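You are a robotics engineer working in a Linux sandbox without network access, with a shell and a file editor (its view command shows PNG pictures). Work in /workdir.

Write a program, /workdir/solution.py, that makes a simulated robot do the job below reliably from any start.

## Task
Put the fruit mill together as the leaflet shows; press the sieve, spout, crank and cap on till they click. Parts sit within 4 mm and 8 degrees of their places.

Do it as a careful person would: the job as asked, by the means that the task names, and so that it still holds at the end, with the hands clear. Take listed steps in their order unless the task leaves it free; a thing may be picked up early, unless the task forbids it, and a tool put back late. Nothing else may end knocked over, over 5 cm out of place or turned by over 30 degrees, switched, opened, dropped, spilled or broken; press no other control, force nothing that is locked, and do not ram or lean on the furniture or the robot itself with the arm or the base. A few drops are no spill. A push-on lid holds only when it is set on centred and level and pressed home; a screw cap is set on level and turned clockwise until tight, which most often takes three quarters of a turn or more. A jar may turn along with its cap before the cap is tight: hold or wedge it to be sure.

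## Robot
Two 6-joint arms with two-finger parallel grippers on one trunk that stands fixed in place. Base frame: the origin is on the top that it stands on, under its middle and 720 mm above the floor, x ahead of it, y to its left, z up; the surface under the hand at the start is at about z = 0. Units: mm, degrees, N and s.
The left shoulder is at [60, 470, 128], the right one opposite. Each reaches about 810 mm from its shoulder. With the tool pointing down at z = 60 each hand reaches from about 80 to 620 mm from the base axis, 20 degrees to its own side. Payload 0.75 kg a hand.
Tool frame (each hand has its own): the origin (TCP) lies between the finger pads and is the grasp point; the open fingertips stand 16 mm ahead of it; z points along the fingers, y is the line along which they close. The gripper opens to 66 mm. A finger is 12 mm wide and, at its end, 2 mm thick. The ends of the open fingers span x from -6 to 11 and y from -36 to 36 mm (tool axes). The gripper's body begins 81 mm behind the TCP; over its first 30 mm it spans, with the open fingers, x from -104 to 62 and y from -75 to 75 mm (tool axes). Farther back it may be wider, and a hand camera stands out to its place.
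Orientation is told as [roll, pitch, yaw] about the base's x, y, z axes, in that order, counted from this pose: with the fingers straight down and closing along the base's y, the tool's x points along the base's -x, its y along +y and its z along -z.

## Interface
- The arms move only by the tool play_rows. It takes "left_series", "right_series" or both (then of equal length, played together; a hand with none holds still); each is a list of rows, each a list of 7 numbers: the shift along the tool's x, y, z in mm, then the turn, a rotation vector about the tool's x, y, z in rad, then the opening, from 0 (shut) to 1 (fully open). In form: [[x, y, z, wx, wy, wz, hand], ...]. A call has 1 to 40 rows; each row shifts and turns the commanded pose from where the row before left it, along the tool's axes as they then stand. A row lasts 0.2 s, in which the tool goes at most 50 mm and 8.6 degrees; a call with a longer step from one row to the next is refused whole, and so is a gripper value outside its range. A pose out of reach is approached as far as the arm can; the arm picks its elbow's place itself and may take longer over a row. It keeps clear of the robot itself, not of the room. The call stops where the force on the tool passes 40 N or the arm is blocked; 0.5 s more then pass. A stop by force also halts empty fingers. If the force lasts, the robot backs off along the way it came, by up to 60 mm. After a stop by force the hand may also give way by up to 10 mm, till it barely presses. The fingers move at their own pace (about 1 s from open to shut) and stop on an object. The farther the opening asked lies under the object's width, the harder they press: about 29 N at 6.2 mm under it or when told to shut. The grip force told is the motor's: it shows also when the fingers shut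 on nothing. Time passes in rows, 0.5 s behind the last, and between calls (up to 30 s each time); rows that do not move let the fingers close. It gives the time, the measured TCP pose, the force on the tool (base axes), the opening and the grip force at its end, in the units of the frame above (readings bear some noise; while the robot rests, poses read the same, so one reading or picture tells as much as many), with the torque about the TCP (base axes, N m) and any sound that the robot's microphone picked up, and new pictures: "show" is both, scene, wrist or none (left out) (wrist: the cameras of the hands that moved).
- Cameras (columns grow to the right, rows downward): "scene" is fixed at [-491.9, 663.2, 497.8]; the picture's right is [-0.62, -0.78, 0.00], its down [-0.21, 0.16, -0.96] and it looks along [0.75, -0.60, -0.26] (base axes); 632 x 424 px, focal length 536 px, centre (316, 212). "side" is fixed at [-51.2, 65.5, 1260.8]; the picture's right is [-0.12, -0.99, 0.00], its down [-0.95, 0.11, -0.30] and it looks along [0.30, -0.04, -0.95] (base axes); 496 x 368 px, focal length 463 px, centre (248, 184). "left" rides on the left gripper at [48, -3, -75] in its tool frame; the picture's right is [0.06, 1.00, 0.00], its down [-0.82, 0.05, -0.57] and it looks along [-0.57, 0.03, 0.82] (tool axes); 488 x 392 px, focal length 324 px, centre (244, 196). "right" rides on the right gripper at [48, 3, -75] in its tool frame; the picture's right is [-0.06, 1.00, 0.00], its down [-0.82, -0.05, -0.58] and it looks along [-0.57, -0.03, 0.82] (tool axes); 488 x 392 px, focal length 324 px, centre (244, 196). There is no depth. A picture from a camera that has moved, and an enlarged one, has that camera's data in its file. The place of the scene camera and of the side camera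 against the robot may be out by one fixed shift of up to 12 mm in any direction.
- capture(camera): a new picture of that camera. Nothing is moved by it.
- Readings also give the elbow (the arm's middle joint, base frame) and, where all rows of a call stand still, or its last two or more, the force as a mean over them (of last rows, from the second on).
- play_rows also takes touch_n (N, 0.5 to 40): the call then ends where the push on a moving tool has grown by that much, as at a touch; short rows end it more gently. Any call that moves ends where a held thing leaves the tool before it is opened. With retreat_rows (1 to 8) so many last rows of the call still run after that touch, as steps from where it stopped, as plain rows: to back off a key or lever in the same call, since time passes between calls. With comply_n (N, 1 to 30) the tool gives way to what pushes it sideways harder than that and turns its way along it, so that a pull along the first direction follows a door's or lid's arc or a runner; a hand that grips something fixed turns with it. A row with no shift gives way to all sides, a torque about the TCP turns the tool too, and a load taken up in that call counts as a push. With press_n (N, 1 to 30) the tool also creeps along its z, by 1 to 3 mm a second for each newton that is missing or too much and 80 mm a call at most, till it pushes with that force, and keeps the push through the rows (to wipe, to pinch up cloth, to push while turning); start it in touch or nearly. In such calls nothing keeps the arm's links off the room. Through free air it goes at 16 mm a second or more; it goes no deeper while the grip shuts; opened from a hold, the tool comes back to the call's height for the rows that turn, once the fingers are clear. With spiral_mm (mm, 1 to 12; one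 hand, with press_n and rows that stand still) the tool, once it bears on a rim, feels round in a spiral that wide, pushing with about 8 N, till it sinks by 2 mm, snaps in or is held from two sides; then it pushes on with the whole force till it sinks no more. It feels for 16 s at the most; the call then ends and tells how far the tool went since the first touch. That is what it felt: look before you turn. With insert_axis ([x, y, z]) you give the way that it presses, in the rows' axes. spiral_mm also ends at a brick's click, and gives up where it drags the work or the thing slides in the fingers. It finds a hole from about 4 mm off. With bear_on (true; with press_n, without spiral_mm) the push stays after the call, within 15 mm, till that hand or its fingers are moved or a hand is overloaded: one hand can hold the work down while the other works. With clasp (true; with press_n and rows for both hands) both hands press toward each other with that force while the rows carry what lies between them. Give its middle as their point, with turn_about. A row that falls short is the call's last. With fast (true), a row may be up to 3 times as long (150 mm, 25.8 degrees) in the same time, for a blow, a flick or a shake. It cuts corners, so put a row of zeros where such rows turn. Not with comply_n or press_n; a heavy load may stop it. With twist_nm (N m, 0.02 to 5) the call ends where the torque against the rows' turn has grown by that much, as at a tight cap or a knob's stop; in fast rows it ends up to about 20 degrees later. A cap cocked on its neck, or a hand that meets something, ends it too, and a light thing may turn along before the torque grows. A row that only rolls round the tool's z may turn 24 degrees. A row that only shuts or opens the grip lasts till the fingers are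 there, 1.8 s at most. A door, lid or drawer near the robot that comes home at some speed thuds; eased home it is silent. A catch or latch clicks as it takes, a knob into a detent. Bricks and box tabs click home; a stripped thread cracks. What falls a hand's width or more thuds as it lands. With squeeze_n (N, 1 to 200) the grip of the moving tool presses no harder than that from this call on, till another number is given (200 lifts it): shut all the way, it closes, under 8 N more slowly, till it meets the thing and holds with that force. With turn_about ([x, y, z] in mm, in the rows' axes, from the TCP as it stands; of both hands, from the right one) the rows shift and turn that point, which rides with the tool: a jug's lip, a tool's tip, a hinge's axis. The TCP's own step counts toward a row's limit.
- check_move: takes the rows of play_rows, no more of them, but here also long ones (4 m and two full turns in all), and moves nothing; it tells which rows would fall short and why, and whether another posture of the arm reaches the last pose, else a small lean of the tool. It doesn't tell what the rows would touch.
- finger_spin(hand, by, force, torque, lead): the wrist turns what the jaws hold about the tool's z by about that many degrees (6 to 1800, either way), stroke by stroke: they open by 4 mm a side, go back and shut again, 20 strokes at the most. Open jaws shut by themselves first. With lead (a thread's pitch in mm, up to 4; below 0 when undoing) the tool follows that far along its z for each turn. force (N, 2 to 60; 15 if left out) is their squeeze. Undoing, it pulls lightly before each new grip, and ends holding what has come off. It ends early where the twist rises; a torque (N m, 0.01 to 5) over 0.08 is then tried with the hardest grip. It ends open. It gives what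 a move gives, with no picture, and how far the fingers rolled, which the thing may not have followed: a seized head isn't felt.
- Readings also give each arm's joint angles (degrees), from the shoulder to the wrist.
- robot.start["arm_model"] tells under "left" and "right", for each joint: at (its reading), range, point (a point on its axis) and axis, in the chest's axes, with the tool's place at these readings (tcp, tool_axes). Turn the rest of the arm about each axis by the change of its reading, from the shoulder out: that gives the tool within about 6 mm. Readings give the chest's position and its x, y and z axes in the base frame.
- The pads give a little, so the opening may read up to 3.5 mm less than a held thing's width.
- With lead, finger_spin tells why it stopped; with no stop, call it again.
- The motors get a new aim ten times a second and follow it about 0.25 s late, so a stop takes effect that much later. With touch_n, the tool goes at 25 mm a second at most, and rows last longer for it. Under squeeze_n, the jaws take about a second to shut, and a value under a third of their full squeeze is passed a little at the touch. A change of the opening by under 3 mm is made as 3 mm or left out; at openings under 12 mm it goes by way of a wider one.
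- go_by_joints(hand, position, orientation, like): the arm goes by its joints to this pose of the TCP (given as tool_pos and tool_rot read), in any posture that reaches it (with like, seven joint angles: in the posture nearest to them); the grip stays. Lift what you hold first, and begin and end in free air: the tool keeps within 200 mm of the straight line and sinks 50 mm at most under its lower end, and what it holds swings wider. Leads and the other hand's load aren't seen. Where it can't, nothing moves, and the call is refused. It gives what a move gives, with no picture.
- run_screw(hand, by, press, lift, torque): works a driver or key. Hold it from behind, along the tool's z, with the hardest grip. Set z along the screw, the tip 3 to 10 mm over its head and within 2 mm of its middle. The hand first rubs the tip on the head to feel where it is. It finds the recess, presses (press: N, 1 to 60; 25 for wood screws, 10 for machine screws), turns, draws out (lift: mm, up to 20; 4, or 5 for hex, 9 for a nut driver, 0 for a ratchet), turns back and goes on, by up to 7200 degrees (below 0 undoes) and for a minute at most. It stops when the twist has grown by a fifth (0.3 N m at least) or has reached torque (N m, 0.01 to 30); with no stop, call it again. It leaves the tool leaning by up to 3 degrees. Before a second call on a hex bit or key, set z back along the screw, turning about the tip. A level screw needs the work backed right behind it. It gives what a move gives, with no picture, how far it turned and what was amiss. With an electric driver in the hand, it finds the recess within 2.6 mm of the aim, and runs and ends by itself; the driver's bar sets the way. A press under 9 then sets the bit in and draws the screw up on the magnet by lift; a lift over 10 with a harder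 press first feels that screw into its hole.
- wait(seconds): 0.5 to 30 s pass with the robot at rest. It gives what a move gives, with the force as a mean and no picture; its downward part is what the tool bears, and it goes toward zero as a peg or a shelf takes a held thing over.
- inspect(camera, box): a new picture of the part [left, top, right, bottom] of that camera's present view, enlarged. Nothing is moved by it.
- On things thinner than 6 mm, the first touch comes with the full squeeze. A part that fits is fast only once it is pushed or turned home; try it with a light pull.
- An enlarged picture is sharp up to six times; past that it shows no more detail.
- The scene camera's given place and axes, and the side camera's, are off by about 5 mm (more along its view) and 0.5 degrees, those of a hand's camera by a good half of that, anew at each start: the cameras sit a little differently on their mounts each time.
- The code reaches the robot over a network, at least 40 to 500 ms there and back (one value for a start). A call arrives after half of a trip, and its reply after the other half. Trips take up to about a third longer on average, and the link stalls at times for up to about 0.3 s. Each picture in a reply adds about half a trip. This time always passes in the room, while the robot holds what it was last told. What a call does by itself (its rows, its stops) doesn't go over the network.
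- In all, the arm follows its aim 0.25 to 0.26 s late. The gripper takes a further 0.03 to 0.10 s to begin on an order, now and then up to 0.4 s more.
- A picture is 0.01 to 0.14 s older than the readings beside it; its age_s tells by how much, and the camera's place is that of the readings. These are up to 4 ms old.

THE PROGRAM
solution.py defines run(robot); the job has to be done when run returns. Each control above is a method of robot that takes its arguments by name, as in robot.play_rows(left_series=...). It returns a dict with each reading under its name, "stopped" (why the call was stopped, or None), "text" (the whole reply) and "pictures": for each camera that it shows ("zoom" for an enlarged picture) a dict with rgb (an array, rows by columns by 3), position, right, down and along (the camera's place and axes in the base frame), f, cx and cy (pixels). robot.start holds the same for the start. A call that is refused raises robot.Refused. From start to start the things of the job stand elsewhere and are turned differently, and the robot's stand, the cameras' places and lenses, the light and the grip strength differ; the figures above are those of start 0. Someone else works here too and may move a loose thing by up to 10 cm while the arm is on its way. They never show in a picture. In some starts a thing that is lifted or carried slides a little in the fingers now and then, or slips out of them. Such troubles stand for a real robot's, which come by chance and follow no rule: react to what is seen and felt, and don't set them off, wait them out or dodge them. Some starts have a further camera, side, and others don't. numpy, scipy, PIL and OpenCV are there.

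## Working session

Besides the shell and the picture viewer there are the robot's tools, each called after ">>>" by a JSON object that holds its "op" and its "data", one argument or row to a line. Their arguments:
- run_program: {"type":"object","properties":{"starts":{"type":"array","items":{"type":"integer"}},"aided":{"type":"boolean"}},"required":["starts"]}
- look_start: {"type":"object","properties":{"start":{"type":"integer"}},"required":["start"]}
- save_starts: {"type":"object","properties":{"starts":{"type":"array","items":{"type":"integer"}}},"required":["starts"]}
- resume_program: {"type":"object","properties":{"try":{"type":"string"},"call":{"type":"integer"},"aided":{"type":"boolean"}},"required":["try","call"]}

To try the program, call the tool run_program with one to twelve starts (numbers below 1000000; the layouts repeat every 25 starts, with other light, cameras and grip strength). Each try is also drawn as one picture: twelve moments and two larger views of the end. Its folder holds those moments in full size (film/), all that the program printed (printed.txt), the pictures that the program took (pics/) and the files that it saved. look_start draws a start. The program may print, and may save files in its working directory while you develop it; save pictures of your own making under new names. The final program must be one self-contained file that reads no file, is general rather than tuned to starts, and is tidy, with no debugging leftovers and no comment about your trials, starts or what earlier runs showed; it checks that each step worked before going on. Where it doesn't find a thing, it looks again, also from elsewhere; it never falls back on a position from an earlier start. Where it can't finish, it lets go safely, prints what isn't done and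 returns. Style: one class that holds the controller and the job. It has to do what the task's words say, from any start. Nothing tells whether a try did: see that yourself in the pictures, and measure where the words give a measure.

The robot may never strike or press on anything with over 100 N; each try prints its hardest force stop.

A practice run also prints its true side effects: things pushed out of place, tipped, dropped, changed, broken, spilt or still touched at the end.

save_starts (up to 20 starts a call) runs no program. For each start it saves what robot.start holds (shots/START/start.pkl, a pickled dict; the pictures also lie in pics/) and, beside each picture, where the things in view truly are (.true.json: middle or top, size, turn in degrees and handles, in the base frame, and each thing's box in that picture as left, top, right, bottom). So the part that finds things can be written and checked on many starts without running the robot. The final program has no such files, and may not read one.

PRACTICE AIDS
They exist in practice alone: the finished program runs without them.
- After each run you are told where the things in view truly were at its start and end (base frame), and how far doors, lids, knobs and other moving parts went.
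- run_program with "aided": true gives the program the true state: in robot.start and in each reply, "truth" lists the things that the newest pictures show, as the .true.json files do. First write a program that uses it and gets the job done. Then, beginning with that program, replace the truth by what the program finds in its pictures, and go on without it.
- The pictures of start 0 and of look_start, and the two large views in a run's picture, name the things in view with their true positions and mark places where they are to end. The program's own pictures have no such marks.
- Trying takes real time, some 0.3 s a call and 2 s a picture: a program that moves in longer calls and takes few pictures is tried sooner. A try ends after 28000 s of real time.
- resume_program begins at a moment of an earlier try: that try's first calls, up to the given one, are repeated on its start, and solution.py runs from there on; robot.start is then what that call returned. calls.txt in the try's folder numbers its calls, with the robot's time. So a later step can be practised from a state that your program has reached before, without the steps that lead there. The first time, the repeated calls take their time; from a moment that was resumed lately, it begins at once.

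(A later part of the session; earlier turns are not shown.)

```bash
cd /workdir && ls && wc -l src/* && cat src/a_geom.py src/d_arm.py
```

```text
all_cal.pkl
all_cal2.pkl
all_cal3.pkl
calib.py
dev.py
e1.py
e2.py
exp2_base.py
exp_base.py
finger.pkl
geo_all.py
geo_loose.py
geo_mill.py
geo_rack.py
kin.py
mill_cal.pkl
mkexp.py
mont.py
pics
rack_cal.pkl
rack_cams.pkl
runs
shots
solution.py
src
start0
t1.py
t10.py
t11.py
t12.py
t13.py
t14.py
t15.py
t16.out
t16.py
t17.py
t18.py
t19.py
t2.py
t20.py
t3.py
t4.py
t5.py
t6.py
t7.py
t8.py
t9.py
tab.py
tri.py
  237 src/a_geom.py
  213 src/b_vision.py
  104 src/b_vision2.py
  202 src/c_things.py
  189 src/d_arm.py
  945 total
import time
from types import SimpleNamespace as Bag

import cv2
import numpy as np
from scipy.spatial import ConvexHull
from scipy.spatial.transform import Rotation

# ---------------------------------------------------------------- rigid motions
EX, EY, EZ = np.eye(3)


def vec(*values):
    return np.array(values, float)


def unit(v):
    v = np.asarray(v, float)
    return v / np.maximum(np.linalg.norm(v, axis=-1, keepdims=True), 1e-12)


def norm(v):
    return float(np.linalg.norm(v))


def rotation(rotvec):
    return cv2.Rodrigues(np.asarray(rotvec, float))[0]


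def rotvec(R):
    return Rotation.from_matrix(R).as_rotvec()


def about(axis, degrees):
    return rotation(unit(axis) * np.radians(degrees))


def angle(a, b):
    return float(np.degrees(np.arctan2(norm(np.cross(a, b)), np.dot(a, b))))


def swing(a, b):
    """The least rotation that takes direction a to direction b."""
    axis = np.cross(a, b)
    return about(axis if norm(axis) > 1e-9 else np.cross(a, EX + 0.3 * EY), angle(a, b))


def pose(p=(0, 0, 0), R=None):
    T = np.eye(4)
    T[:3, 3] = p
    if R is not None:
        T[:3, :3] = R
    return T


def inverse(T):
    return pose(-T[:3, :3].T @ T[:3, 3], T[:3, :3].T)


def apply(T, points):
    return np.asarray(points, float) @ T[:3, :3].T + T[:3, 3]


def nudge(step, pivot):
    """The motion that turns by step[3:] (rad) about pivot and shifts by step[:3]."""
    R = rotation(step[3:])
    return pose(pivot + step[:3] - R @ pivot, R)


def nudge_between(A, B, pivot):
    """The step for which nudge(step, pivot) @ A is B."""
    D = B @ inverse(A)
    return np.r_[apply(D, pivot) - pivot, rotvec(D[:3, :3])]


def cross(a, b):
    a, b = np.broadcast_arrays(a, b)
    return np.stack([a[..., 1] * b[..., 2] - a[..., 2] * b[..., 1], a[..., 2] * b[..., 0] - a[..., 0] * b[..., 2],
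                     a[..., 0] * b[..., 1] - a[..., 1] * b[..., 0]], -1)


def dots(a, b):
    return np.einsum('...i,...i', a, b)


# ---------------------------------------------------------------- solids and the edges that they show
def lathe(profile, at=None, weight=1.0):
    """A solid of revolution round z. Profile: (r, z[, edge weight]), anticlockwise in the r-z plane."""
    at = np.eye(4) if at is None else at
    rz = np.array([p[:2] for p in profile], float)
    closed = np.allclose(rz[0], rz[-1])
    run = unit(np.diff(rz, axis=0))
    normal = np.c_[run[:, 1], -run[:, 0]]
    rims = []
    for i in range(0 if closed else 1, len(rz) - 1):
        w = weight * (profile[i][2] if len(profile[i]) > 2 else 1.0)
        r, z = rz[i]
        if w <= 0 or r <= 0:
            continue
        count = 4 * int(4.3 + r * 0.61)
        a = (np.arange(count) + 0.37 * i) * 2 * np.pi / count
        out = np.c_[np.cos(a), np.sin(a), 0 * a]
        n1, n2 = (out * n[0] + EZ * n[1] for n in (normal[i - 1], normal[i]))
        convex = run[i - 1, 0] * run[i, 1] - run[i - 1, 1] * run[i, 0] > 0
        rims.append(np.c_[out * r + EZ * z, cross(EZ, out), n1, n2, np.tile([convex, 0, w], (count, 1))])
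    walls = []
    for i in range(len(run)):
        length = norm(rz[i + 1] - rz[i])
        if normal[i, 0] > 0.3 and length > 2.4:
            count = int(length / 2.63) + 1
            for t in (np.arange(count) + 0.5) / count:
                walls.append(np.r_[rz[i] + t * (rz[i + 1] - rz[i]), normal[i], weight])
    middle = (rz[:, 1].min() + rz[:, 1].max()) / 2
    return Bag(kind='lathe', at=at, back=inverse(at), rz=rz, rims=np.vstack(rims) if rims else np.zeros((0, 15)),
               walls=np.array(walls).reshape(-1, 5), centre=apply(at, EZ * middle),
               radius=np.hypot(rz[:, 0], rz[:, 1] - middle).max())


def hull(points, weight=1.0, fillet=0.0, spacing=4.1, at=None):
    """A convex solid; its edges may be rounded."""
    at = np.eye(4) if at is None else at
    points = np.asarray(points, float)
    h = ConvexHull(points)
    rims = {}
    for f, (simplex, others) in enumerate(zip(h.simplices, h.neighbors)):
        for k, g in enumerate(others):
            i, j = sorted(np.delete(simplex, k))
            n1, n2 = sorted((h.equations[f, :3], h.equations[g, :3]), key=lambda n: tuple(n.round(3)))
            if n1 @ n2 < 0.94 and weight > 0:
                count = int(norm(points[j] - points[i]) / spacing) + 1
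                t = (np.arange(count)[:, None] + 0.5) / count
                core = points[i] + t * (points[j] - points[i]) - fillet * (n1 + n2) / (1 + n1 @ n2)
                rest = np.r_[unit(points[j] - points[i]), n1, n2, 1, fillet, weight]
                rims[i, j] = np.c_[core, np.tile(rest, (count, 1))]
    planes = np.unique(h.equations.round(6), axis=0)
    planes[:, 3] += 0.5 * fillet
    centre = (points.min(0) + points.max(0)) / 2
    return Bag(kind='hull', at=at, back=inverse(at), planes=planes, points=points,
               rims=np.vstack([rims[k] for k in sorted(rims)]) if rims else np.zeros((0, 15)),
               centre=apply(at, centre), radius=np.linalg.norm(points - centre, axis=1).max())


def block(xs, ys, zs, **options):
    return hull([(x, y, z) for x in xs for y in ys for z in zs], **options)


def cord(points, radius, weight=1.0):
    """A round bead laid along a curve."""
    points = np.asarray(points, float)
    centre = points.mean(0)
    return Bag(kind='cord', at=np.eye(4), back=np.eye(4), points=points, run=unit(np.gradient(points, axis=0)),
               r=np.broadcast_to(radius, len(points)), weight=weight, rims=np.zeros((0, 15)), centre=centre,
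               radius=np.linalg.norm(points - centre, axis=1).max() + np.max(radius))


def outline(solid, eye):
    """Points, tangents, weights (0 where turned away) and outward normals (0 on creases) of edges seen from eye."""
    eye = apply(solid.back, eye)
    e = solid.rims
    P, T, n1, n2 = e[:, :3], e[:, 3:6], e[:, 6:9], e[:, 9:12]
    sight = unit(eye - P)
    f1, f2 = dots(n1, sight) > 0, dots(n2, sight) > 0
    limb = (f1 != f2) & (e[:, 12] > 0)
    side = unit(cross(T, sight))
    side *= np.sign(dots(side, n1 + n2))[:, None]
    P = P + e[:, 13:14] * np.where(limb[:, None], side, unit(n1 + n2))
    found = [(P, T, e[:, 14] * ((f1 & f2) | limb), side * limb[:, None])]
    if solid.kind == 'lathe' and len(solid.walls):
        r, z, nr, nz, w = solid.walls.T
        c = (r - nz * (eye[2] - z) / nr) / max(np.hypot(eye[0], eye[1]), 1e-6)
        for sign in (1, -1):
            a = np.arctan2(eye[1], eye[0]) + sign * np.arccos(np.clip(c, -1, 1))
            co, si = np.cos(a), np.sin(a)
            found.append((np.c_[r * co, r * si, z], np.c_[-nz * co, -nz * si, nr], w * (abs(c) < 0.98),
                          np.c_[nr * co, nr * si, nz]))
    if solid.kind == 'cord':
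        sight = unit(eye - solid.points)
        side = unit(cross(solid.run, sight))
        for sign in (1, -1):
            found.append((solid.points + sign * side * solid.r[:, None], solid.run,
                          solid.weight * (abs(dots(sight, solid.run)) < 0.93), sign * side))
    P, T, W, N = (np.concatenate(x) for x in zip(*found))
    R = solid.at[:3, :3].T
    return apply(solid.at, P), T @ R, W, N @ R


def shades(solid, points, eye):
    """Which of the points the solid hides from eye."""
    hidden = np.zeros(len(points), bool)
    way = eye - points
    t = np.clip(dots(solid.centre - points, way) / dots(way, way), 0, 1)
    near = np.flatnonzero(np.linalg.norm(points + t[:, None] * way - solid.centre, axis=1) < solid.radius)
    if not len(near):
        return hidden
    P = apply(solid.back, points[near])
    D = apply(solid.back, eye) - P
    with np.errstate(all='ignore'):
        if solid.kind == 'hull':
            height = P @ solid.planes[:, :3].T + solid.planes[:, 3]
            rate = D @ solid.planes[:, :3].T
            t = -height / rate
            enter = np.where(rate < 0, t, 0).max(1).clip(0)
            leave = np.where(rate > 0, t, 1).min(1).clip(None, 1)
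            hidden[near] = enter < leave
        elif solid.kind == 'cord':
            D = unit(D)
            along = solid.points @ D.T - dots(P, D)
            square = dots(solid.points, solid.points)[:, None] - 2 * solid.points @ P.T + dots(P, P) - along ** 2
            hidden[near] = ((along > 0) & (square < solid.r[:, None] ** 2)).any(0)
        else:
            (r0, z0), (r1, z1) = solid.rz[:-1].T[:, :, None], solid.rz[1:].T[:, :, None]
            flat = abs(z1 - z0) < 1e-6
            slope = np.where(flat, 0, (r1 - r0) / (z1 - z0))
            pp, pd, dd = dots(P[:, :2], P[:, :2]), dots(P[:, :2], D[:, :2]), dots(D[:, :2], D[:, :2])
            r, dr = r0 + slope * (P[:, 2] - z0), slope * D[:, 2]
            a, b = dd - dr * dr, pd - r * dr
            root = np.sqrt(b * b - a * (pp - r * r))
            t = (z0 - P[:, 2]) / D[:, 2]
            square = pp + 2 * t * pd + t * t * dd
            hit = flat & (t > 0) & (t < 1) & ((square - r0 * r0) * (square - r1 * r1) < 0)
            for t in ((-b + root) / a, (-b - root) / a):
                z = P[:, 2] + t * D[:, 2]
                hit |= ~flat & (t > 0) & (t < 1) & ((z - z0) * (z - z1) <= 0)
            hidden[near] = hit.any(0)
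    return hidden


def concealed(bodies, points, eye):
    """Which of the points lie behind any of the bodies, given as (solids, pose)."""
    hidden = np.zeros(len(points), bool)
    for solids, T in bodies:
        back = inverse(T)
        P, e = apply(back, points), apply(back, eye)
        for solid in solids:
            rest = np.flatnonzero(~hidden)
            hidden[rest] = shades(solid, P[rest], e)
    return hidden


# ---------------------------------------------------------------- the arms (lengths in mm, joints in rad)
SIDES = ('right', 'left')
DOWN = np.diag([-1.0, 1, -1])
FLANGE = np.array([[0, 0, 1], [0, 1, 0], [-1, 0, 0.0]])
UPPER_ARM, FOREARM, HAND = vec(60, 0, 300), 300.0, 199.7
LOWEST, HIGHEST = np.radians([[-150, -100, 20, -168, 10, -168], [150, 66, 174, 168, 123, 168]])
FINGERTIP = vec(3, 0, 16)
WIDEST = 66.0


def turned(axis, a):
    c, s = np.cos(a), np.sin(a)
    i, j = (axis + 1) % 3, (axis + 2) % 3
    R = np.zeros(np.shape(a) + (3, 3))
    R[..., axis, axis], R[..., i, i], R[..., j, j], R[..., j, i], R[..., i, j] = 1, c, c, s, -s
    return R


def chain(shoulder, q):
    """The tool's pose, and a point and the direction of each joint's axis. q may be a stack."""
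    q = np.moveaxis(np.asarray(q, float), -1, 0)
    R1 = turned(2, q[0])
    R2 = R1 @ turned(1, q[1])
    R3 = R2 @ turned(1, q[2] - np.pi / 2)
    R5 = R3 @ turned(0, q[3]) @ turned(1, q[4])
    elbow = shoulder + R2 @ UPPER_ARM
    wrist = elbow + FOREARM * R3[..., 0]
    T = np.zeros(q.shape[1:] + (4, 4))
    T[..., :3, :3], T[..., :3, 3], T[..., 3, 3] = R5 @ turned(0, q[5]) @ FLANGE, wrist + HAND * R5[..., 0], 1
    base = shoulder + 0 * elbow
    return (T, np.stack([base, base, elbow, wrist, wrist, wrist], -2),
            np.stack([R1[..., 2], R1[..., 1], R1[..., 1], R3[..., 0], R5[..., 1], R5[..., 0]], -2))


def joints_for(shoulder, T):
    """The joint angles for a pose or a stack of poses; the arm is stretched where it can't reach."""
    w = T[..., :3, 3] - HAND * T[..., :3, 2] - shoulder
    a, b, crook = norm(UPPER_ARM), FOREARM, np.arctan2(UPPER_ARM[0], UPPER_ARM[2])
    d = np.linalg.norm(w, axis=-1).clip(10, a + b - 1e-3)
    q0 = np.arctan2(w[..., 1], w[..., 0])
    q1 = np.arctan2(np.hypot(w[..., 0], w[..., 1]), w[..., 2]) - np.arccos((a * a + d * d - b * b) / (2 * a * d)) - crook
    q2 = np.pi - np.arccos((a * a + b * b - d * d) / (2 * a * b)) + crook
    W = np.swapaxes(turned(2, q0) @ turned(1, q1 + q2 - np.pi / 2), -1, -2) @ T[..., :3, :3] @ FLANGE.T
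    return np.stack([q0, q1, q2, np.arctan2(W[..., 1, 0], -W[..., 2, 0]), np.arccos(W[..., 0, 0].clip(-1, 1)),
                     np.arctan2(W[..., 0, 1], W[..., 0, 2])], -1)


def jacobian(shoulder, q, point):
    """The shift of a point on the tool, and the tool's turn, for each joint."""
    _, points, axes = chain(shoulder, q)
    return np.c_[cross(axes, point - points), axes].T


def ease(q):
    """How far the joints are from their limits, in degrees."""
    return np.degrees(np.minimum(q - LOWEST, HIGHEST - q).min(-1))


def heading(yaw, tilt=0.0):
    """The tool's axes with the camera facing yaw, the fingers tilted that way from straight down."""
    return about(EZ, yaw) @ about(EY, -tilt) @ DOWN


def read_pose(reply, side):
    R = Rotation.from_euler('xyz', reply[side + '_tool_rot'], degrees=True).as_matrix()
    return pose(reply[side + '_tool_pos'], R @ DOWN)


def between(A, B, share):
    step = nudge_between(A, B, A[:3, 3])
    return nudge(step * share, A[:3, 3]) @ A


def finger_hull(gap, sign, sections, swell=0.0, **options):
    """Sections: z, the two ends in x, and the inner and outer face from where the fingertip lies."""
    tip = gap / 2 - 1.3 * (1 - gap / WIDEST)
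    return hull([(x, sign * (tip + y), z + swell) for z, x0, x1, y0, y1 in sections
                 for x in (x0 - swell, x1 + swell) for y in (y0 - swell, y1 + swell)], **options)


FINGER_END = [(16, -1.8, 8.2, 0.3, 1.9), (-28, -18.3, 16.9, 5.1, 22.8)]
FINGER_ROOT = [FINGER_END[1], (-40, -27, 27, 6, 27), (-52, -27, 27, 7, 27), (-72, -20, 20, 7, 27)]


def hand_balls(gap):
    """Balls that fill the gripper, in the tool frame."""
    sections = np.array(FINGER_END + FINGER_ROOT[1:])[::-1]
    balls = []
    for z in (15.2, 13.3, 11, 8, 4.5, 0, -5, -11, -18, -26, -35, -46, -60):
        x0, x1, y0, y1 = (np.interp(z, sections[:, 0], column) for column in sections.T[1:])
        r = (y1 - y0) / 2
        for x in np.linspace(x0 + r, x1 - r, 4 if z > -6 else 3):
            balls += [(x, sign * (gap / 2 + y0 + r - 0.3), z, r) for sign in (1, -1)]
    balls += [(x, y, -86, 14) for x in (-8, 8) for y in range(-64, 65, 16)]
    balls += [(53, 0, -83, 11), (35, 0, -86, 6), (-10, 0, -115, 30), (-100, 0, -114, 27), (-78, 0, -121, 27),
              (-52, 0, -124, 16), (0, 0, -155, 36), (0, 0, -200, 40)]
    return np.array(balls, float)


def arm_balls(shoulder, q, carried):
    """Balls that fill the arm's links and what rides on the tool."""
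    T, points, _ = chain(shoulder, q)
    base, elbow, wrist = (points[..., k, None, :] for k in (0, 2, 3))
    links = np.concatenate([base + (elbow - base) * np.linspace(0.4, 1, 5)[:, None],
                            elbow + (wrist - elbow) * np.linspace(0.15, 0.85, 6)[:, None]], -2)
    return np.concatenate([moved(T, carried), np.concatenate([links, 0 * links[..., :1] + 38], -1)], -2)


def make_arm(side, start):
    aim = read_pose(start, side)
    shoulder = np.add(start['chest position'], start['arm_model'][side]['point'][1])
    return Bag(side=side, shoulder=shoulder, aim=aim, q=joints_for(shoulder, aim), opening=1.0, gap=WIDEST,
               mount=inverse(aim) @ make_view(start['pictures'][side]).T, error=np.zeros(12),
               expected=np.zeros(12), spread=np.r_[np.radians([1.5, 1.5, 1.5, 4, 4, 4]), [3] * 3, [0.006] * 3],
               lag=np.zeros(6), slack=np.radians([0.08, 0.65, 0.3, 0.1, 0.25, 0.1]), way=np.zeros(6),
               stuck=np.zeros(6), force=np.zeros(3), load=None, grip=None)


def tool_pose(arm, q=None):
    """Where the tool truly is, as far as known. The first six errors are those of the joints' readings."""
    return chain(arm.shoulder, (arm.q if q is None else q) + arm.error[:6])[0]


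def camera_pose(arm, q):
    """The last six errors are those of the camera's mount, about the fingertips."""
    return tool_pose(arm, q) @ nudge(arm.error[6:], FINGERTIP) @ arm.mount


def readings_for(arm, T):
    return joints_for(arm.shoulder, T) - arm.error[:6]


def calibrate(arms, sightings, mill):
    """Fits the arms' errors to what the hand cameras saw of the mill; returns the mill's pose."""
    spread = np.concatenate([arms[side].spread for side in SIDES])
    for _ in range(6):
        away = np.concatenate([arms[side].error - arms[side].expected for side in SIDES])
        H, pull = np.diag(np.r_[spread ** -2, 1e-6, 1e-6, 1e-2]), np.r_[-away / spread ** 2, 0, 0, 0]
        for seen in sightings:
            arm, first = arms[seen.side], 12 * SIDES.index(seen.side)
            pivot, tool = apply(mill, seen.pivot), tool_pose(arm, seen.q)
            miss = nudge_between(mill, camera_pose(arm, seen.q) @ seen.relative, pivot)
            J = np.zeros((6, 27))
            J[:, first:first + 6] = jacobian(arm.shoulder, seen.q + arm.error[:6], pivot)
            J[:3, first + 6:first + 9] = tool[:3, :3]
            J[:, first + 9:first + 12] = np.c_[cross(tool[:3, :3].T, pivot - apply(tool, FINGERTIP)), tool[:3, :3].T].T
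            J[:, 24:] = -np.c_[np.r_[EX, 0 * EZ], np.r_[EY, 0 * EZ], np.r_[np.cross(EZ, pivot - mill[:3, 3]), EZ]]
            W = seen.weight / (1 + miss @ seen.weight @ miss / 25)
            H += J.T @ W @ J
            pull -= J.T @ W @ miss
        step = np.linalg.solve(H, pull)
        for k, side in enumerate(SIDES):
            arms[side].error = arms[side].error + step[12 * k:12 * k + 12]
        mill = nudge(np.r_[step[24:26], 0, 0, 0, step[26]], mill[:3, 3]) @ mill
    return mill


def place_view(arm, view):
    """Gives a hand camera's view the pose that the arm's present errors imply, and marks the fingers in it."""
    view.T = camera_pose(arm, view.q)
    view.hand = [([finger_hull(view.gap, sign, sections, 0.5, weight=0) for sign in (1, -1)
                   for sections in (FINGER_END, FINGER_ROOT)], tool_pose(arm, view.q))]
    mask = np.zeros(view.rgb.shape[:2], np.uint8)
    for solid in view.hand[0][0]:
        uv = project(view, apply(view.hand[0][1], solid.points))[0]
        cv2.fillConvexPoly(mask, cv2.convexHull(uv.clip(-9999, 9999).round().astype(np.int32)), 1)
    view.mask = cv2.dilate(mask, np.ones((5, 5), np.uint8)) > 0


def find_fingers(arm, views):
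    """Measures where the camera sits against the open fingers."""
    solids = [finger_hull(WIDEST, sign, FINGER_END, spacing=1.13) for sign in (1, -1)]
    plain = [Bag(**{**vars(view), 'T': arm.mount, 'mask': None, 'hand': [], 'maps': {}}) for view in views]
    found = match(plain, Bag(solids=solids), np.eye(4), stiffness(4, 0.02), reach=28, scales=(0.95, 1, 1.05), pivot=FINGERTIP)
    if found.score > 0.25:
        arm.error[6:9] = arm.expected[6:9] = FINGERTIP - found.pivot
        arm.spread[6:9] = (0.3, 0.3, 0.5)
    return found.score


def sighting(arm, view, found):
    """What a view tells of the mill's pose against its camera, allowing for play in the arm."""
    lever = np.eye(6)
    lever[:3, 3:] = cross(np.eye(3), found.pivot - view.T[:3, 3]).T
    doubt = np.linalg.inv(found.H / 4 + stiffness(50, 10)) + lever @ np.linalg.inv(stiffness(0.6, 0.12)) @ lever.T
    return Bag(side=arm.side, q=view.q, relative=inverse(view.T) @ found.T, pivot=apply(inverse(found.T), found.pivot),
               weight=np.linalg.inv(doubt))
```

```bash
cd /workdir && cat src/b_vision.py src/b_vision2.py
```

```text
# ---------------------------------------------------------------- pictures, and fitting solids to their edges
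OPPONENT = np.array([[0.34, 0.4, 0.26], [0.8, -0.8, 0], [0.4, 0.4, -0.8]], np.float32)


def make_view(picture):
    axes = np.c_[picture['right'], picture['down'], picture['along']].astype(float)
    u, _, vt = np.linalg.svd(axes)
    rgb = np.asarray(picture['rgb'])[..., :3]
    smooth = cv2.GaussianBlur(rgb.astype(np.float32), (0, 0), 0.7)
    mixed = cv2.transform(np.sqrt(smooth + 6) * 20, OPPONENT)
    gx, gy = (cv2.Scharr(mixed, cv2.CV_32F, *d, scale=1 / 32) for d in ((1, 0), (0, 1)))
    noise = float(np.percentile(np.sqrt((gx * gx + gy * gy).sum(2))[::3, ::3], 30))
    return Bag(rgb=rgb, smooth=smooth, T=pose(picture['position'], u @ vt), f=float(picture['f']),
               centre=vec(picture['cx'], picture['cy']) - 0.5, size=vec(rgb.shape[1], rgb.shape[0]),
               gx=gx, gy=gy, floor=max(1.5, 2.0 * noise), mask=None, maps={}, hand=[], tone=None)


def project(view, points, T=None):
    c = apply(inverse(view.T if T is None else T), points)
    return view.centre + view.f * c[..., :2] / np.maximum(c[..., 2:], 1e-3), c[..., 2]


def rays(view, pixels):
    xy = (np.asarray(pixels, float) - view.centre) / view.f
    return unit(np.concatenate([xy, np.ones(xy.shape[:-1] + (1,))], -1)) @ view.T[:3, :3].T


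def at_height(view, pixels, z):
    d = rays(view, pixels)
    return view.T[:3, 3] + d * ((z - view.T[2, 3]) / np.minimum(d[..., 2:], -1e-6))


def in_picture(view, uv, depth, margin=3):
    """Which points lie in the picture and, if they are well past the fingertips, beside the fingers."""
    ok = (depth > 20) & (uv >= margin).all(-1) & (uv <= view.size - 1 - margin).all(-1)
    if view.mask is not None:
        at = np.where(ok[..., None], uv, 0).round().astype(int)
        ok &= ~view.mask[at[..., 1], at[..., 0]] | (depth < 115)
    return ok


def all_edges(bodies, eye):
    found = []
    for k, (solids, T) in enumerate(bodies):
        local = apply(inverse(T), eye)
        P, D, W, N = (np.concatenate(x) for x in zip(*(outline(s, local) for s in solids)))
        found.append((apply(T, P), D @ T[:3, :3].T, W, N @ T[:3, :3].T, np.full(len(W), k)))
    return [np.concatenate(x) for x in zip(*found)]


def visible_edges(view, bodies, others=(), margin=3):
    """The edges of the bodies that the view should show."""
    eye = view.T[:3, 3]
    P, D, W, N, owner = all_edges(bodies, eye)
    uv, depth = project(view, P)
    sight = unit(eye - P)
    keep = np.flatnonzero((W > 0) & in_picture(view, uv, depth, margin) & (abs(dots(sight, D)) < 0.97))
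    lifted = P[keep] + 0.12 * N[keep] + 0.6 * sight[keep]
    keep = keep[~concealed(list(bodies) + view.hand + list(others), lifted, eye)]
    return Bag(P=P[keep], D=D[keep], W=W[keep], N=N[keep], owner=owner[keep], index=keep)


def in_plane(view, P, D):
    """Pixels of edge points, their unit normals in the picture and the pixels moved per mm of shift."""
    R = view.T[:3, :3]
    c, d = (P - view.T[:3, 3]) @ R, D @ R
    z = np.maximum(c[:, 2:], 1.0)
    xy = c[:, :2] / z
    run = unit(d[:, :2] - xy * d[:, 2:])
    n = np.c_[run[:, 1], -run[:, 0]]
    return view.centre + view.f * xy, n, np.c_[n, -dots(n, xy)] @ R.T * (view.f / z)


def sample(image, points):
    points = points.astype(np.float32)
    return cv2.remap(image, points[..., 0], points[..., 1], cv2.INTER_LINEAR, borderMode=cv2.BORDER_REPLICATE)


def edge_marks(view, uv, n, reach, count=4):
    """Along each normal, the offsets and merits (0 to 1) of the best edges that run the same way."""
    steps = np.arange(-np.ceil(reach) - 1, np.ceil(reach) + 1.01, 0.5)
    line = uv[:, None] + steps[:, None] * n[:, None]
    run = np.c_[-n[:, 1], n[:, 0]][:, None]
    gx, gy = (sum(sample(g, line + k * run) for k in (-1.5, 0, 1.5)) / 3 for g in (view.gx, view.gy))
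    nx, ny = n[:, :1, None].astype(np.float32), n[:, 1:, None].astype(np.float32)
    across, along = gx * nx + gy * ny, gy * nx - gx * ny
    across, along = dots(across, across), dots(along, along)
    g = np.sqrt(across)
    a, b, c = g[:, :-2], g[:, 1:-1], g[:, 2:]
    merit = (across / (across + 8 * along + view.floor ** 2) * g / (g + 1.5 * view.floor))[:, 1:-1]
    merit = merit * ((b > a) & (b >= c))
    offset = steps[1:-1] + 0.25 * (a - c) / np.minimum(a - 2 * b + c, -1e-6) * (merit > 0)
    best = np.argsort(-merit, axis=1)[:, :count]
    return np.take_along_axis(offset, best, 1), np.take_along_axis(merit, best, 1)


def weigh(miss, merit, spread):
    """Each edge point's best mark and the trust in it."""
    score = merit / (1 + (miss / spread) ** 2) ** 2
    pick = score.argmax(1)[:, None]
    return np.take_along_axis(miss, pick, 1)[:, 0], np.take_along_axis(score, pick, 1)[:, 0]


def stiffness(shift, turn, R=None):
    """The information matrix of a pose known to so many mm and degrees along or about the axes R."""
    R = np.eye(3) if R is None else R
    B = np.kron(np.eye(2), R)
    sigma = np.r_[np.broadcast_to(shift, 3), np.radians(np.broadcast_to(turn, 3))]
    return B @ np.diag(sigma ** -2.0) @ B.T


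def settle(views, edges, prior, pivot, start=None, reaches=(6, 3, 2)):
    """The motion of the edges (one set per view) that lays them best on the pictures' edges."""
    M = np.eye(4) if start is None else start
    data = np.zeros((6, 6))
    for reach in reaches:
        lines = []
        for view, e in zip(views, edges):
            if len(e.P):
                uv, n, _ = in_plane(view, apply(M, e.P), e.D @ M[:3, :3].T)
                lines.append((view, e, uv, n) + edge_marks(view, uv, n, reach))
        for spread in (0.7 * reach, 0.5 * reach, 0.4 * reach):
            data, pull = np.zeros((6, 6)), np.zeros(6)
            centre = apply(M, pivot)
            for view, e, uv, n, offset, merit in lines:
                P = apply(M, e.P)
                now, _, gain = in_plane(view, P, e.D @ M[:3, :3].T)
                miss, trust = weigh(offset - dots(now - uv, n)[:, None], merit, spread)
                J = np.c_[gain, cross(P - centre, gain)]
                Jw = J.T * (trust * e.W / (0.6 + spread) ** 2)
                data += Jw @ J
                pull += Jw @ miss
            step = np.linalg.solve(data + prior, pull - prior @ nudge_between(np.eye(4), M, pivot))
            M = nudge(step, centre) @ M
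    return M, data


def backing(view, e, M=None, spread=1.0):
    """How well the picture bears out each edge point, from 0 to 1."""
    if not len(e.P):
        return np.zeros(0)
    M = np.eye(4) if M is None else M
    uv, n, _ = in_plane(view, apply(M, e.P), e.D @ M[:3, :3].T)
    return weigh(*edge_marks(view, uv, n, 2 * spread), spread)[1] * in_picture(view, uv, np.full(len(uv), 99), 1)


def edge_maps(view, blur):
    """For 12 directions, how near each pixel is to an edge that faces that way."""
    if blur not in view.maps:
        gx, gy = (cv2.GaussianBlur(g, (0, 0), 0.6) for g in (view.gx, view.gy))
        xx, yy, xy = dots(gx, gx), dots(gy, gy), dots(gx, gy)
        disc = cv2.getStructuringElement(cv2.MORPH_ELLIPSE, (2 * blur + 1,) * 2)
        maps = []
        for a in np.arange(12) * np.pi / 12:
            c, s = np.float32(np.cos(a)), np.float32(np.sin(a))
            across = np.maximum(c * c * xx + 2 * c * s * xy + s * s * yy, 0)
            merit = across / (across + 8 * np.maximum(xx + yy - across, 0) + np.float32(4 * view.floor ** 2))
            merit = cv2.GaussianBlur(cv2.dilate(cv2.GaussianBlur(merit, (0, 0), 0.8), disc), (0, 0), 0.3 + 0.5 * blur)
            maps.append(merit - 0.7 * cv2.blur(merit, (15 + 8 * blur,) * 2))
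        maps = np.array(maps)
        if view.mask is not None:
            maps[:, view.mask] = 0
        maps[:, [0, -1]] = maps[:, :, [0, -1]] = 0
        view.maps[blur] = maps
    return view.maps[blur]


def map_score(view, uv, n, weights, blur):
    """The sum of the edge maps under sets of points (the last but one axis of uv counts the points)."""
    facing = np.round(np.arctan2(n[..., 1], n[..., 0]) * 12 / np.pi).astype(int) % 12
    at = np.clip(uv + 0.5, 0, view.size - 1).astype(int)
    return edge_maps(view, blur)[facing, at[..., 1], at[..., 0]] @ weights


def thin(e, count):
    keep = np.unique(np.linspace(0, len(e.P) - 1, min(count, len(e.P))).astype(int))
    return Bag(**{k: v[keep] for k, v in vars(e).items()})


def peaks(scores, places, apart, count):
    """The indices of the best scores that lie apart from each other."""
    scores, found = np.array(scores, float), []
    while len(found) < count and np.isfinite(scores.max()):
        found.append(int(scores.argmax()))
        scores[np.linalg.norm(places - places[found[-1]], axis=1) < apart] = -np.inf
    return found


def slide_over(view, e, reach, rolls=(0,), scales=(1,), count=4):
    """Motions of the edges, as the camera sees them, that bring them near the picture's edges."""
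    e = thin(e, 260)
    uv, n, _ = in_plane(view, e.P, e.D)
    middle, eye = e.P.mean(0), view.T[:3, 3]
    centre = project(view, middle)[0]
    pace = 2 if reach < 30 else 3
    grid = np.mgrid[-reach:reach + 1:pace, -reach:reach + 1:pace].reshape(2, -1).T.astype(float)
    grid = grid[np.linalg.norm(grid, axis=1) <= reach + 1]
    cases = [(roll, scale) for roll in rolls for scale in scales]
    scores = []
    for roll, scale in cases:
        R = about(EZ, roll)[:2, :2]
        scores.append(map_score(view, (centre + scale * (uv - centre) @ R.T) + grid[:, None], n @ R.T, e.W, pace - 1))
    scores = np.array(scores)
    motions = []
    for k in peaks(scores.max(0), grid, 2.6 * pace, count):
        roll, scale = cases[scores[:, k].argmax()]
        sight = unit(middle - eye)
        closer = nudge(np.r_[(middle - eye) * (1 / scale - 1), sight * np.radians(roll)], middle)
        R = swing(sight, rays(view, centre + grid[k]))
        motions.append((pose(eye - R @ eye, R), closer))
    return motions


def match(views, thing, T, prior, others=(), reach=0, rolls=(0,), scales=(1,), pivot=None):
    """Lays a thing, thought to be at T, on its edges. Reach: how many pixels off it may be."""
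    pivot = apply(T, thing.middle) if pivot is None else pivot
    edges = [visible_edges(v, [(thing.solids, T)], others) for v in views]
    found = Bag(T=T, score=0.0, points=0, H=np.zeros((6, 6)), pivot=pivot)
    if sum(len(e.P) for e in edges) < 25:
        return found
    M = np.eye(4)
    if reach:
        few = [thin(e, 300) for e in edges]
        best = int(np.argmax([len(e.P) * v.f / norm(pivot - v.T[:3, 3]) for v, e in zip(views, edges)]))
        starts = [M] + [A @ B for A, B in slide_over(views[best], edges[best], reach, rolls, scales)]
        ends = [settle(views, few, prior, pivot, start, (7, 4, 3))[0] for start in starts]
        M = max(ends, key=lambda M: sum(backing(v, e, M, 1.5) @ e.W for v, e in zip(views, few)))
    for reaches in ((5, 3), (3, 2)):
        edges = [thin(visible_edges(v, [(thing.solids, M @ T)], others), 700) for v in views]
        back = inverse(M)
        edges = [Bag(P=apply(back, e.P), D=e.D @ back[:3, :3].T, W=e.W) for e in edges]
        M, found.H = settle(views, edges, prior, pivot, M, reaches)
    found.T, found.pivot, found.points = M @ T, apply(M, pivot), sum(len(e.P) for e in edges)
    found.score = sum(backing(v, e, M) @ e.W for v, e in zip(views, edges)) / (sum(e.W.sum() for e in edges) + 8)
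    return found


# Against the table's colour: the mean and spread of log(r / g) and log(b / g), and the range of log(g).
TINTS = dict(blue=(-0.3, 0.14, 0.25, 0.12, -9, 9), yellow=(0.16, 0.1, -1.1, 0.33, -9, 9), red=(0.95, 0.3, -0.06, 0.14, -9, 9),
             wood=(0.24, 0.08, -0.38, 0.1, -9, 9), white=(0, 0.06, -0.04, 0.07, 0.08, 9), steel=(0, 0.08, 0, 0.1, -9, 9),
             brass=(0.27, 0.12, -0.85, 0.25, -9, 9), rust=(0.75, 0.22, -0.25, 0.15, -9, 9),
             brown=(0.45, 0.13, -0.25, 0.12, -9, 9), black=(0, 0.15, 0, 0.18, -9, -0.55))
OPPOSITES = dict(bare='wood', dull='white')


def table_tone(views, places):
    """The logarithm of the table's colour, from the commonest grey at these places."""
    found = []
    for view in views:
        uv, depth = project(view, places)
        found.append(np.log(sample(view.smooth, uv[None])[0][in_picture(view, uv, depth)] + 8))
    found = np.vstack(found)
    hue = found[:, ::2] - found[:, 1:2]
    centre = vec(0.03, -0.1)
    for width in (0.25, 0.15, 0.1, 0.07, 0.07):
        weight = np.exp(-dots(hue - centre, hue - centre) / width ** 2) * (found[:, 1] > np.log(60))
        centre = weight @ hue / (weight.sum() + 1e-9)
    return np.r_[centre[0], 0, centre[1]] + np.median(found[weight >= 0.5 * weight.max(), 1])


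def tint_map(view, name):
    """How much each pixel looks like the tint, from 0 to 1."""
    if name in OPPOSITES:
        return 1 - tint_map(view, OPPOSITES[name])
    if name not in view.maps:
        r, g, b = np.moveaxis(np.log(view.smooth + 8) - view.tone.astype(np.float32), -1, 0)
        a0, sa, b0, sb, low, high = TINTS[name]
        like = np.exp(-(((r - g - a0) / sa) ** 2 + ((b - g - b0) / sb) ** 2) ** 2 / 12)
        like *= np.clip(0.5 + np.minimum(g - low, high - g) / 0.2, 0, 1)
        view.maps[name] = cv2.GaussianBlur(like.astype(np.float32), (0, 0), 1.0)
    return view.maps[name]


def colour_score(views, thing, R, places, others=()):
    """How well the pictures' colours fit the thing, turned by R, at each of the places (0 to 1)."""
    score = np.ones(len(places))
    middles = places + R @ thing.middle
    free = [~concealed(others, middles, view.T[:3, 3]) for view in views]
    for name, marks in thing.colours.items():
        total, count = np.zeros(len(places)), np.zeros(len(places))
        for view, shown in zip(views, free):
            uv, depth = project(view, middles)
            margin = -view.f * thing.radius / np.maximum(depth, 50)
            near = np.flatnonzero(shown & (depth > 0) & (abs(uv - view.centre) < view.size / 2 - margin[:, None]).all(1))
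            for part in np.array_split(near, len(near) // 20000 + 1) if len(near) else ():
                uv, depth = project(view, places[part, None] + marks @ R.T)
                weight = in_picture(view, uv, depth) * np.minimum(view.f / np.maximum(depth, 50), 1.0)
                total[part] += dots(sample(tint_map(view, name), uv), weight)
                count[part] += weight.sum(1)
        score *= 0.05 + 0.95 * total / (count + 0.1 * len(marks))
    return score ** (1 / len(thing.colours))


def candidates(views, thing, turns, places, count, others=()):
    """The poses, resting on the table, that fit the pictures' colours best."""
    poses, scores = [], []
    for R in turns:
        raised = places - EZ * (thing.corners @ R[2]).min() - vec(1, 1, 0) * (R @ thing.middle)
        score = colour_score(views, thing, R, raised, others)
        for k in peaks(score, places, 0.5 * thing.radius, count):
            poses.append(pose(raised[k], R))
            scores.append(score[k])
    ends = np.array([np.r_[apply(T, thing.middle), thing.radius * T[:3, 2], thing.radius * T[:3, 0] * (not thing.round)]
                     for T in poses])
    return [(scores[k], poses[k]) for k in peaks(scores, ends, 0.5 * thing.radius, count)]


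def best_views(views, thing, T, count, others=()):
    """The views that show most of a thing, and largest."""
    points, worth = apply(T, thing.corners[::len(thing.corners) // 40 + 1]), []
    for view in views:
        uv, depth = project(view, points)
        shown = in_picture(view, uv, depth) & ~concealed(others, points, view.T[:3, 3])
        worth.append(shown.mean() ** 2 * view.f / max(depth.mean(), 100))
    return [views[k] for k in np.argsort(worth)[::-1][:count] if worth[k] > 0.15 * max(worth)]
```

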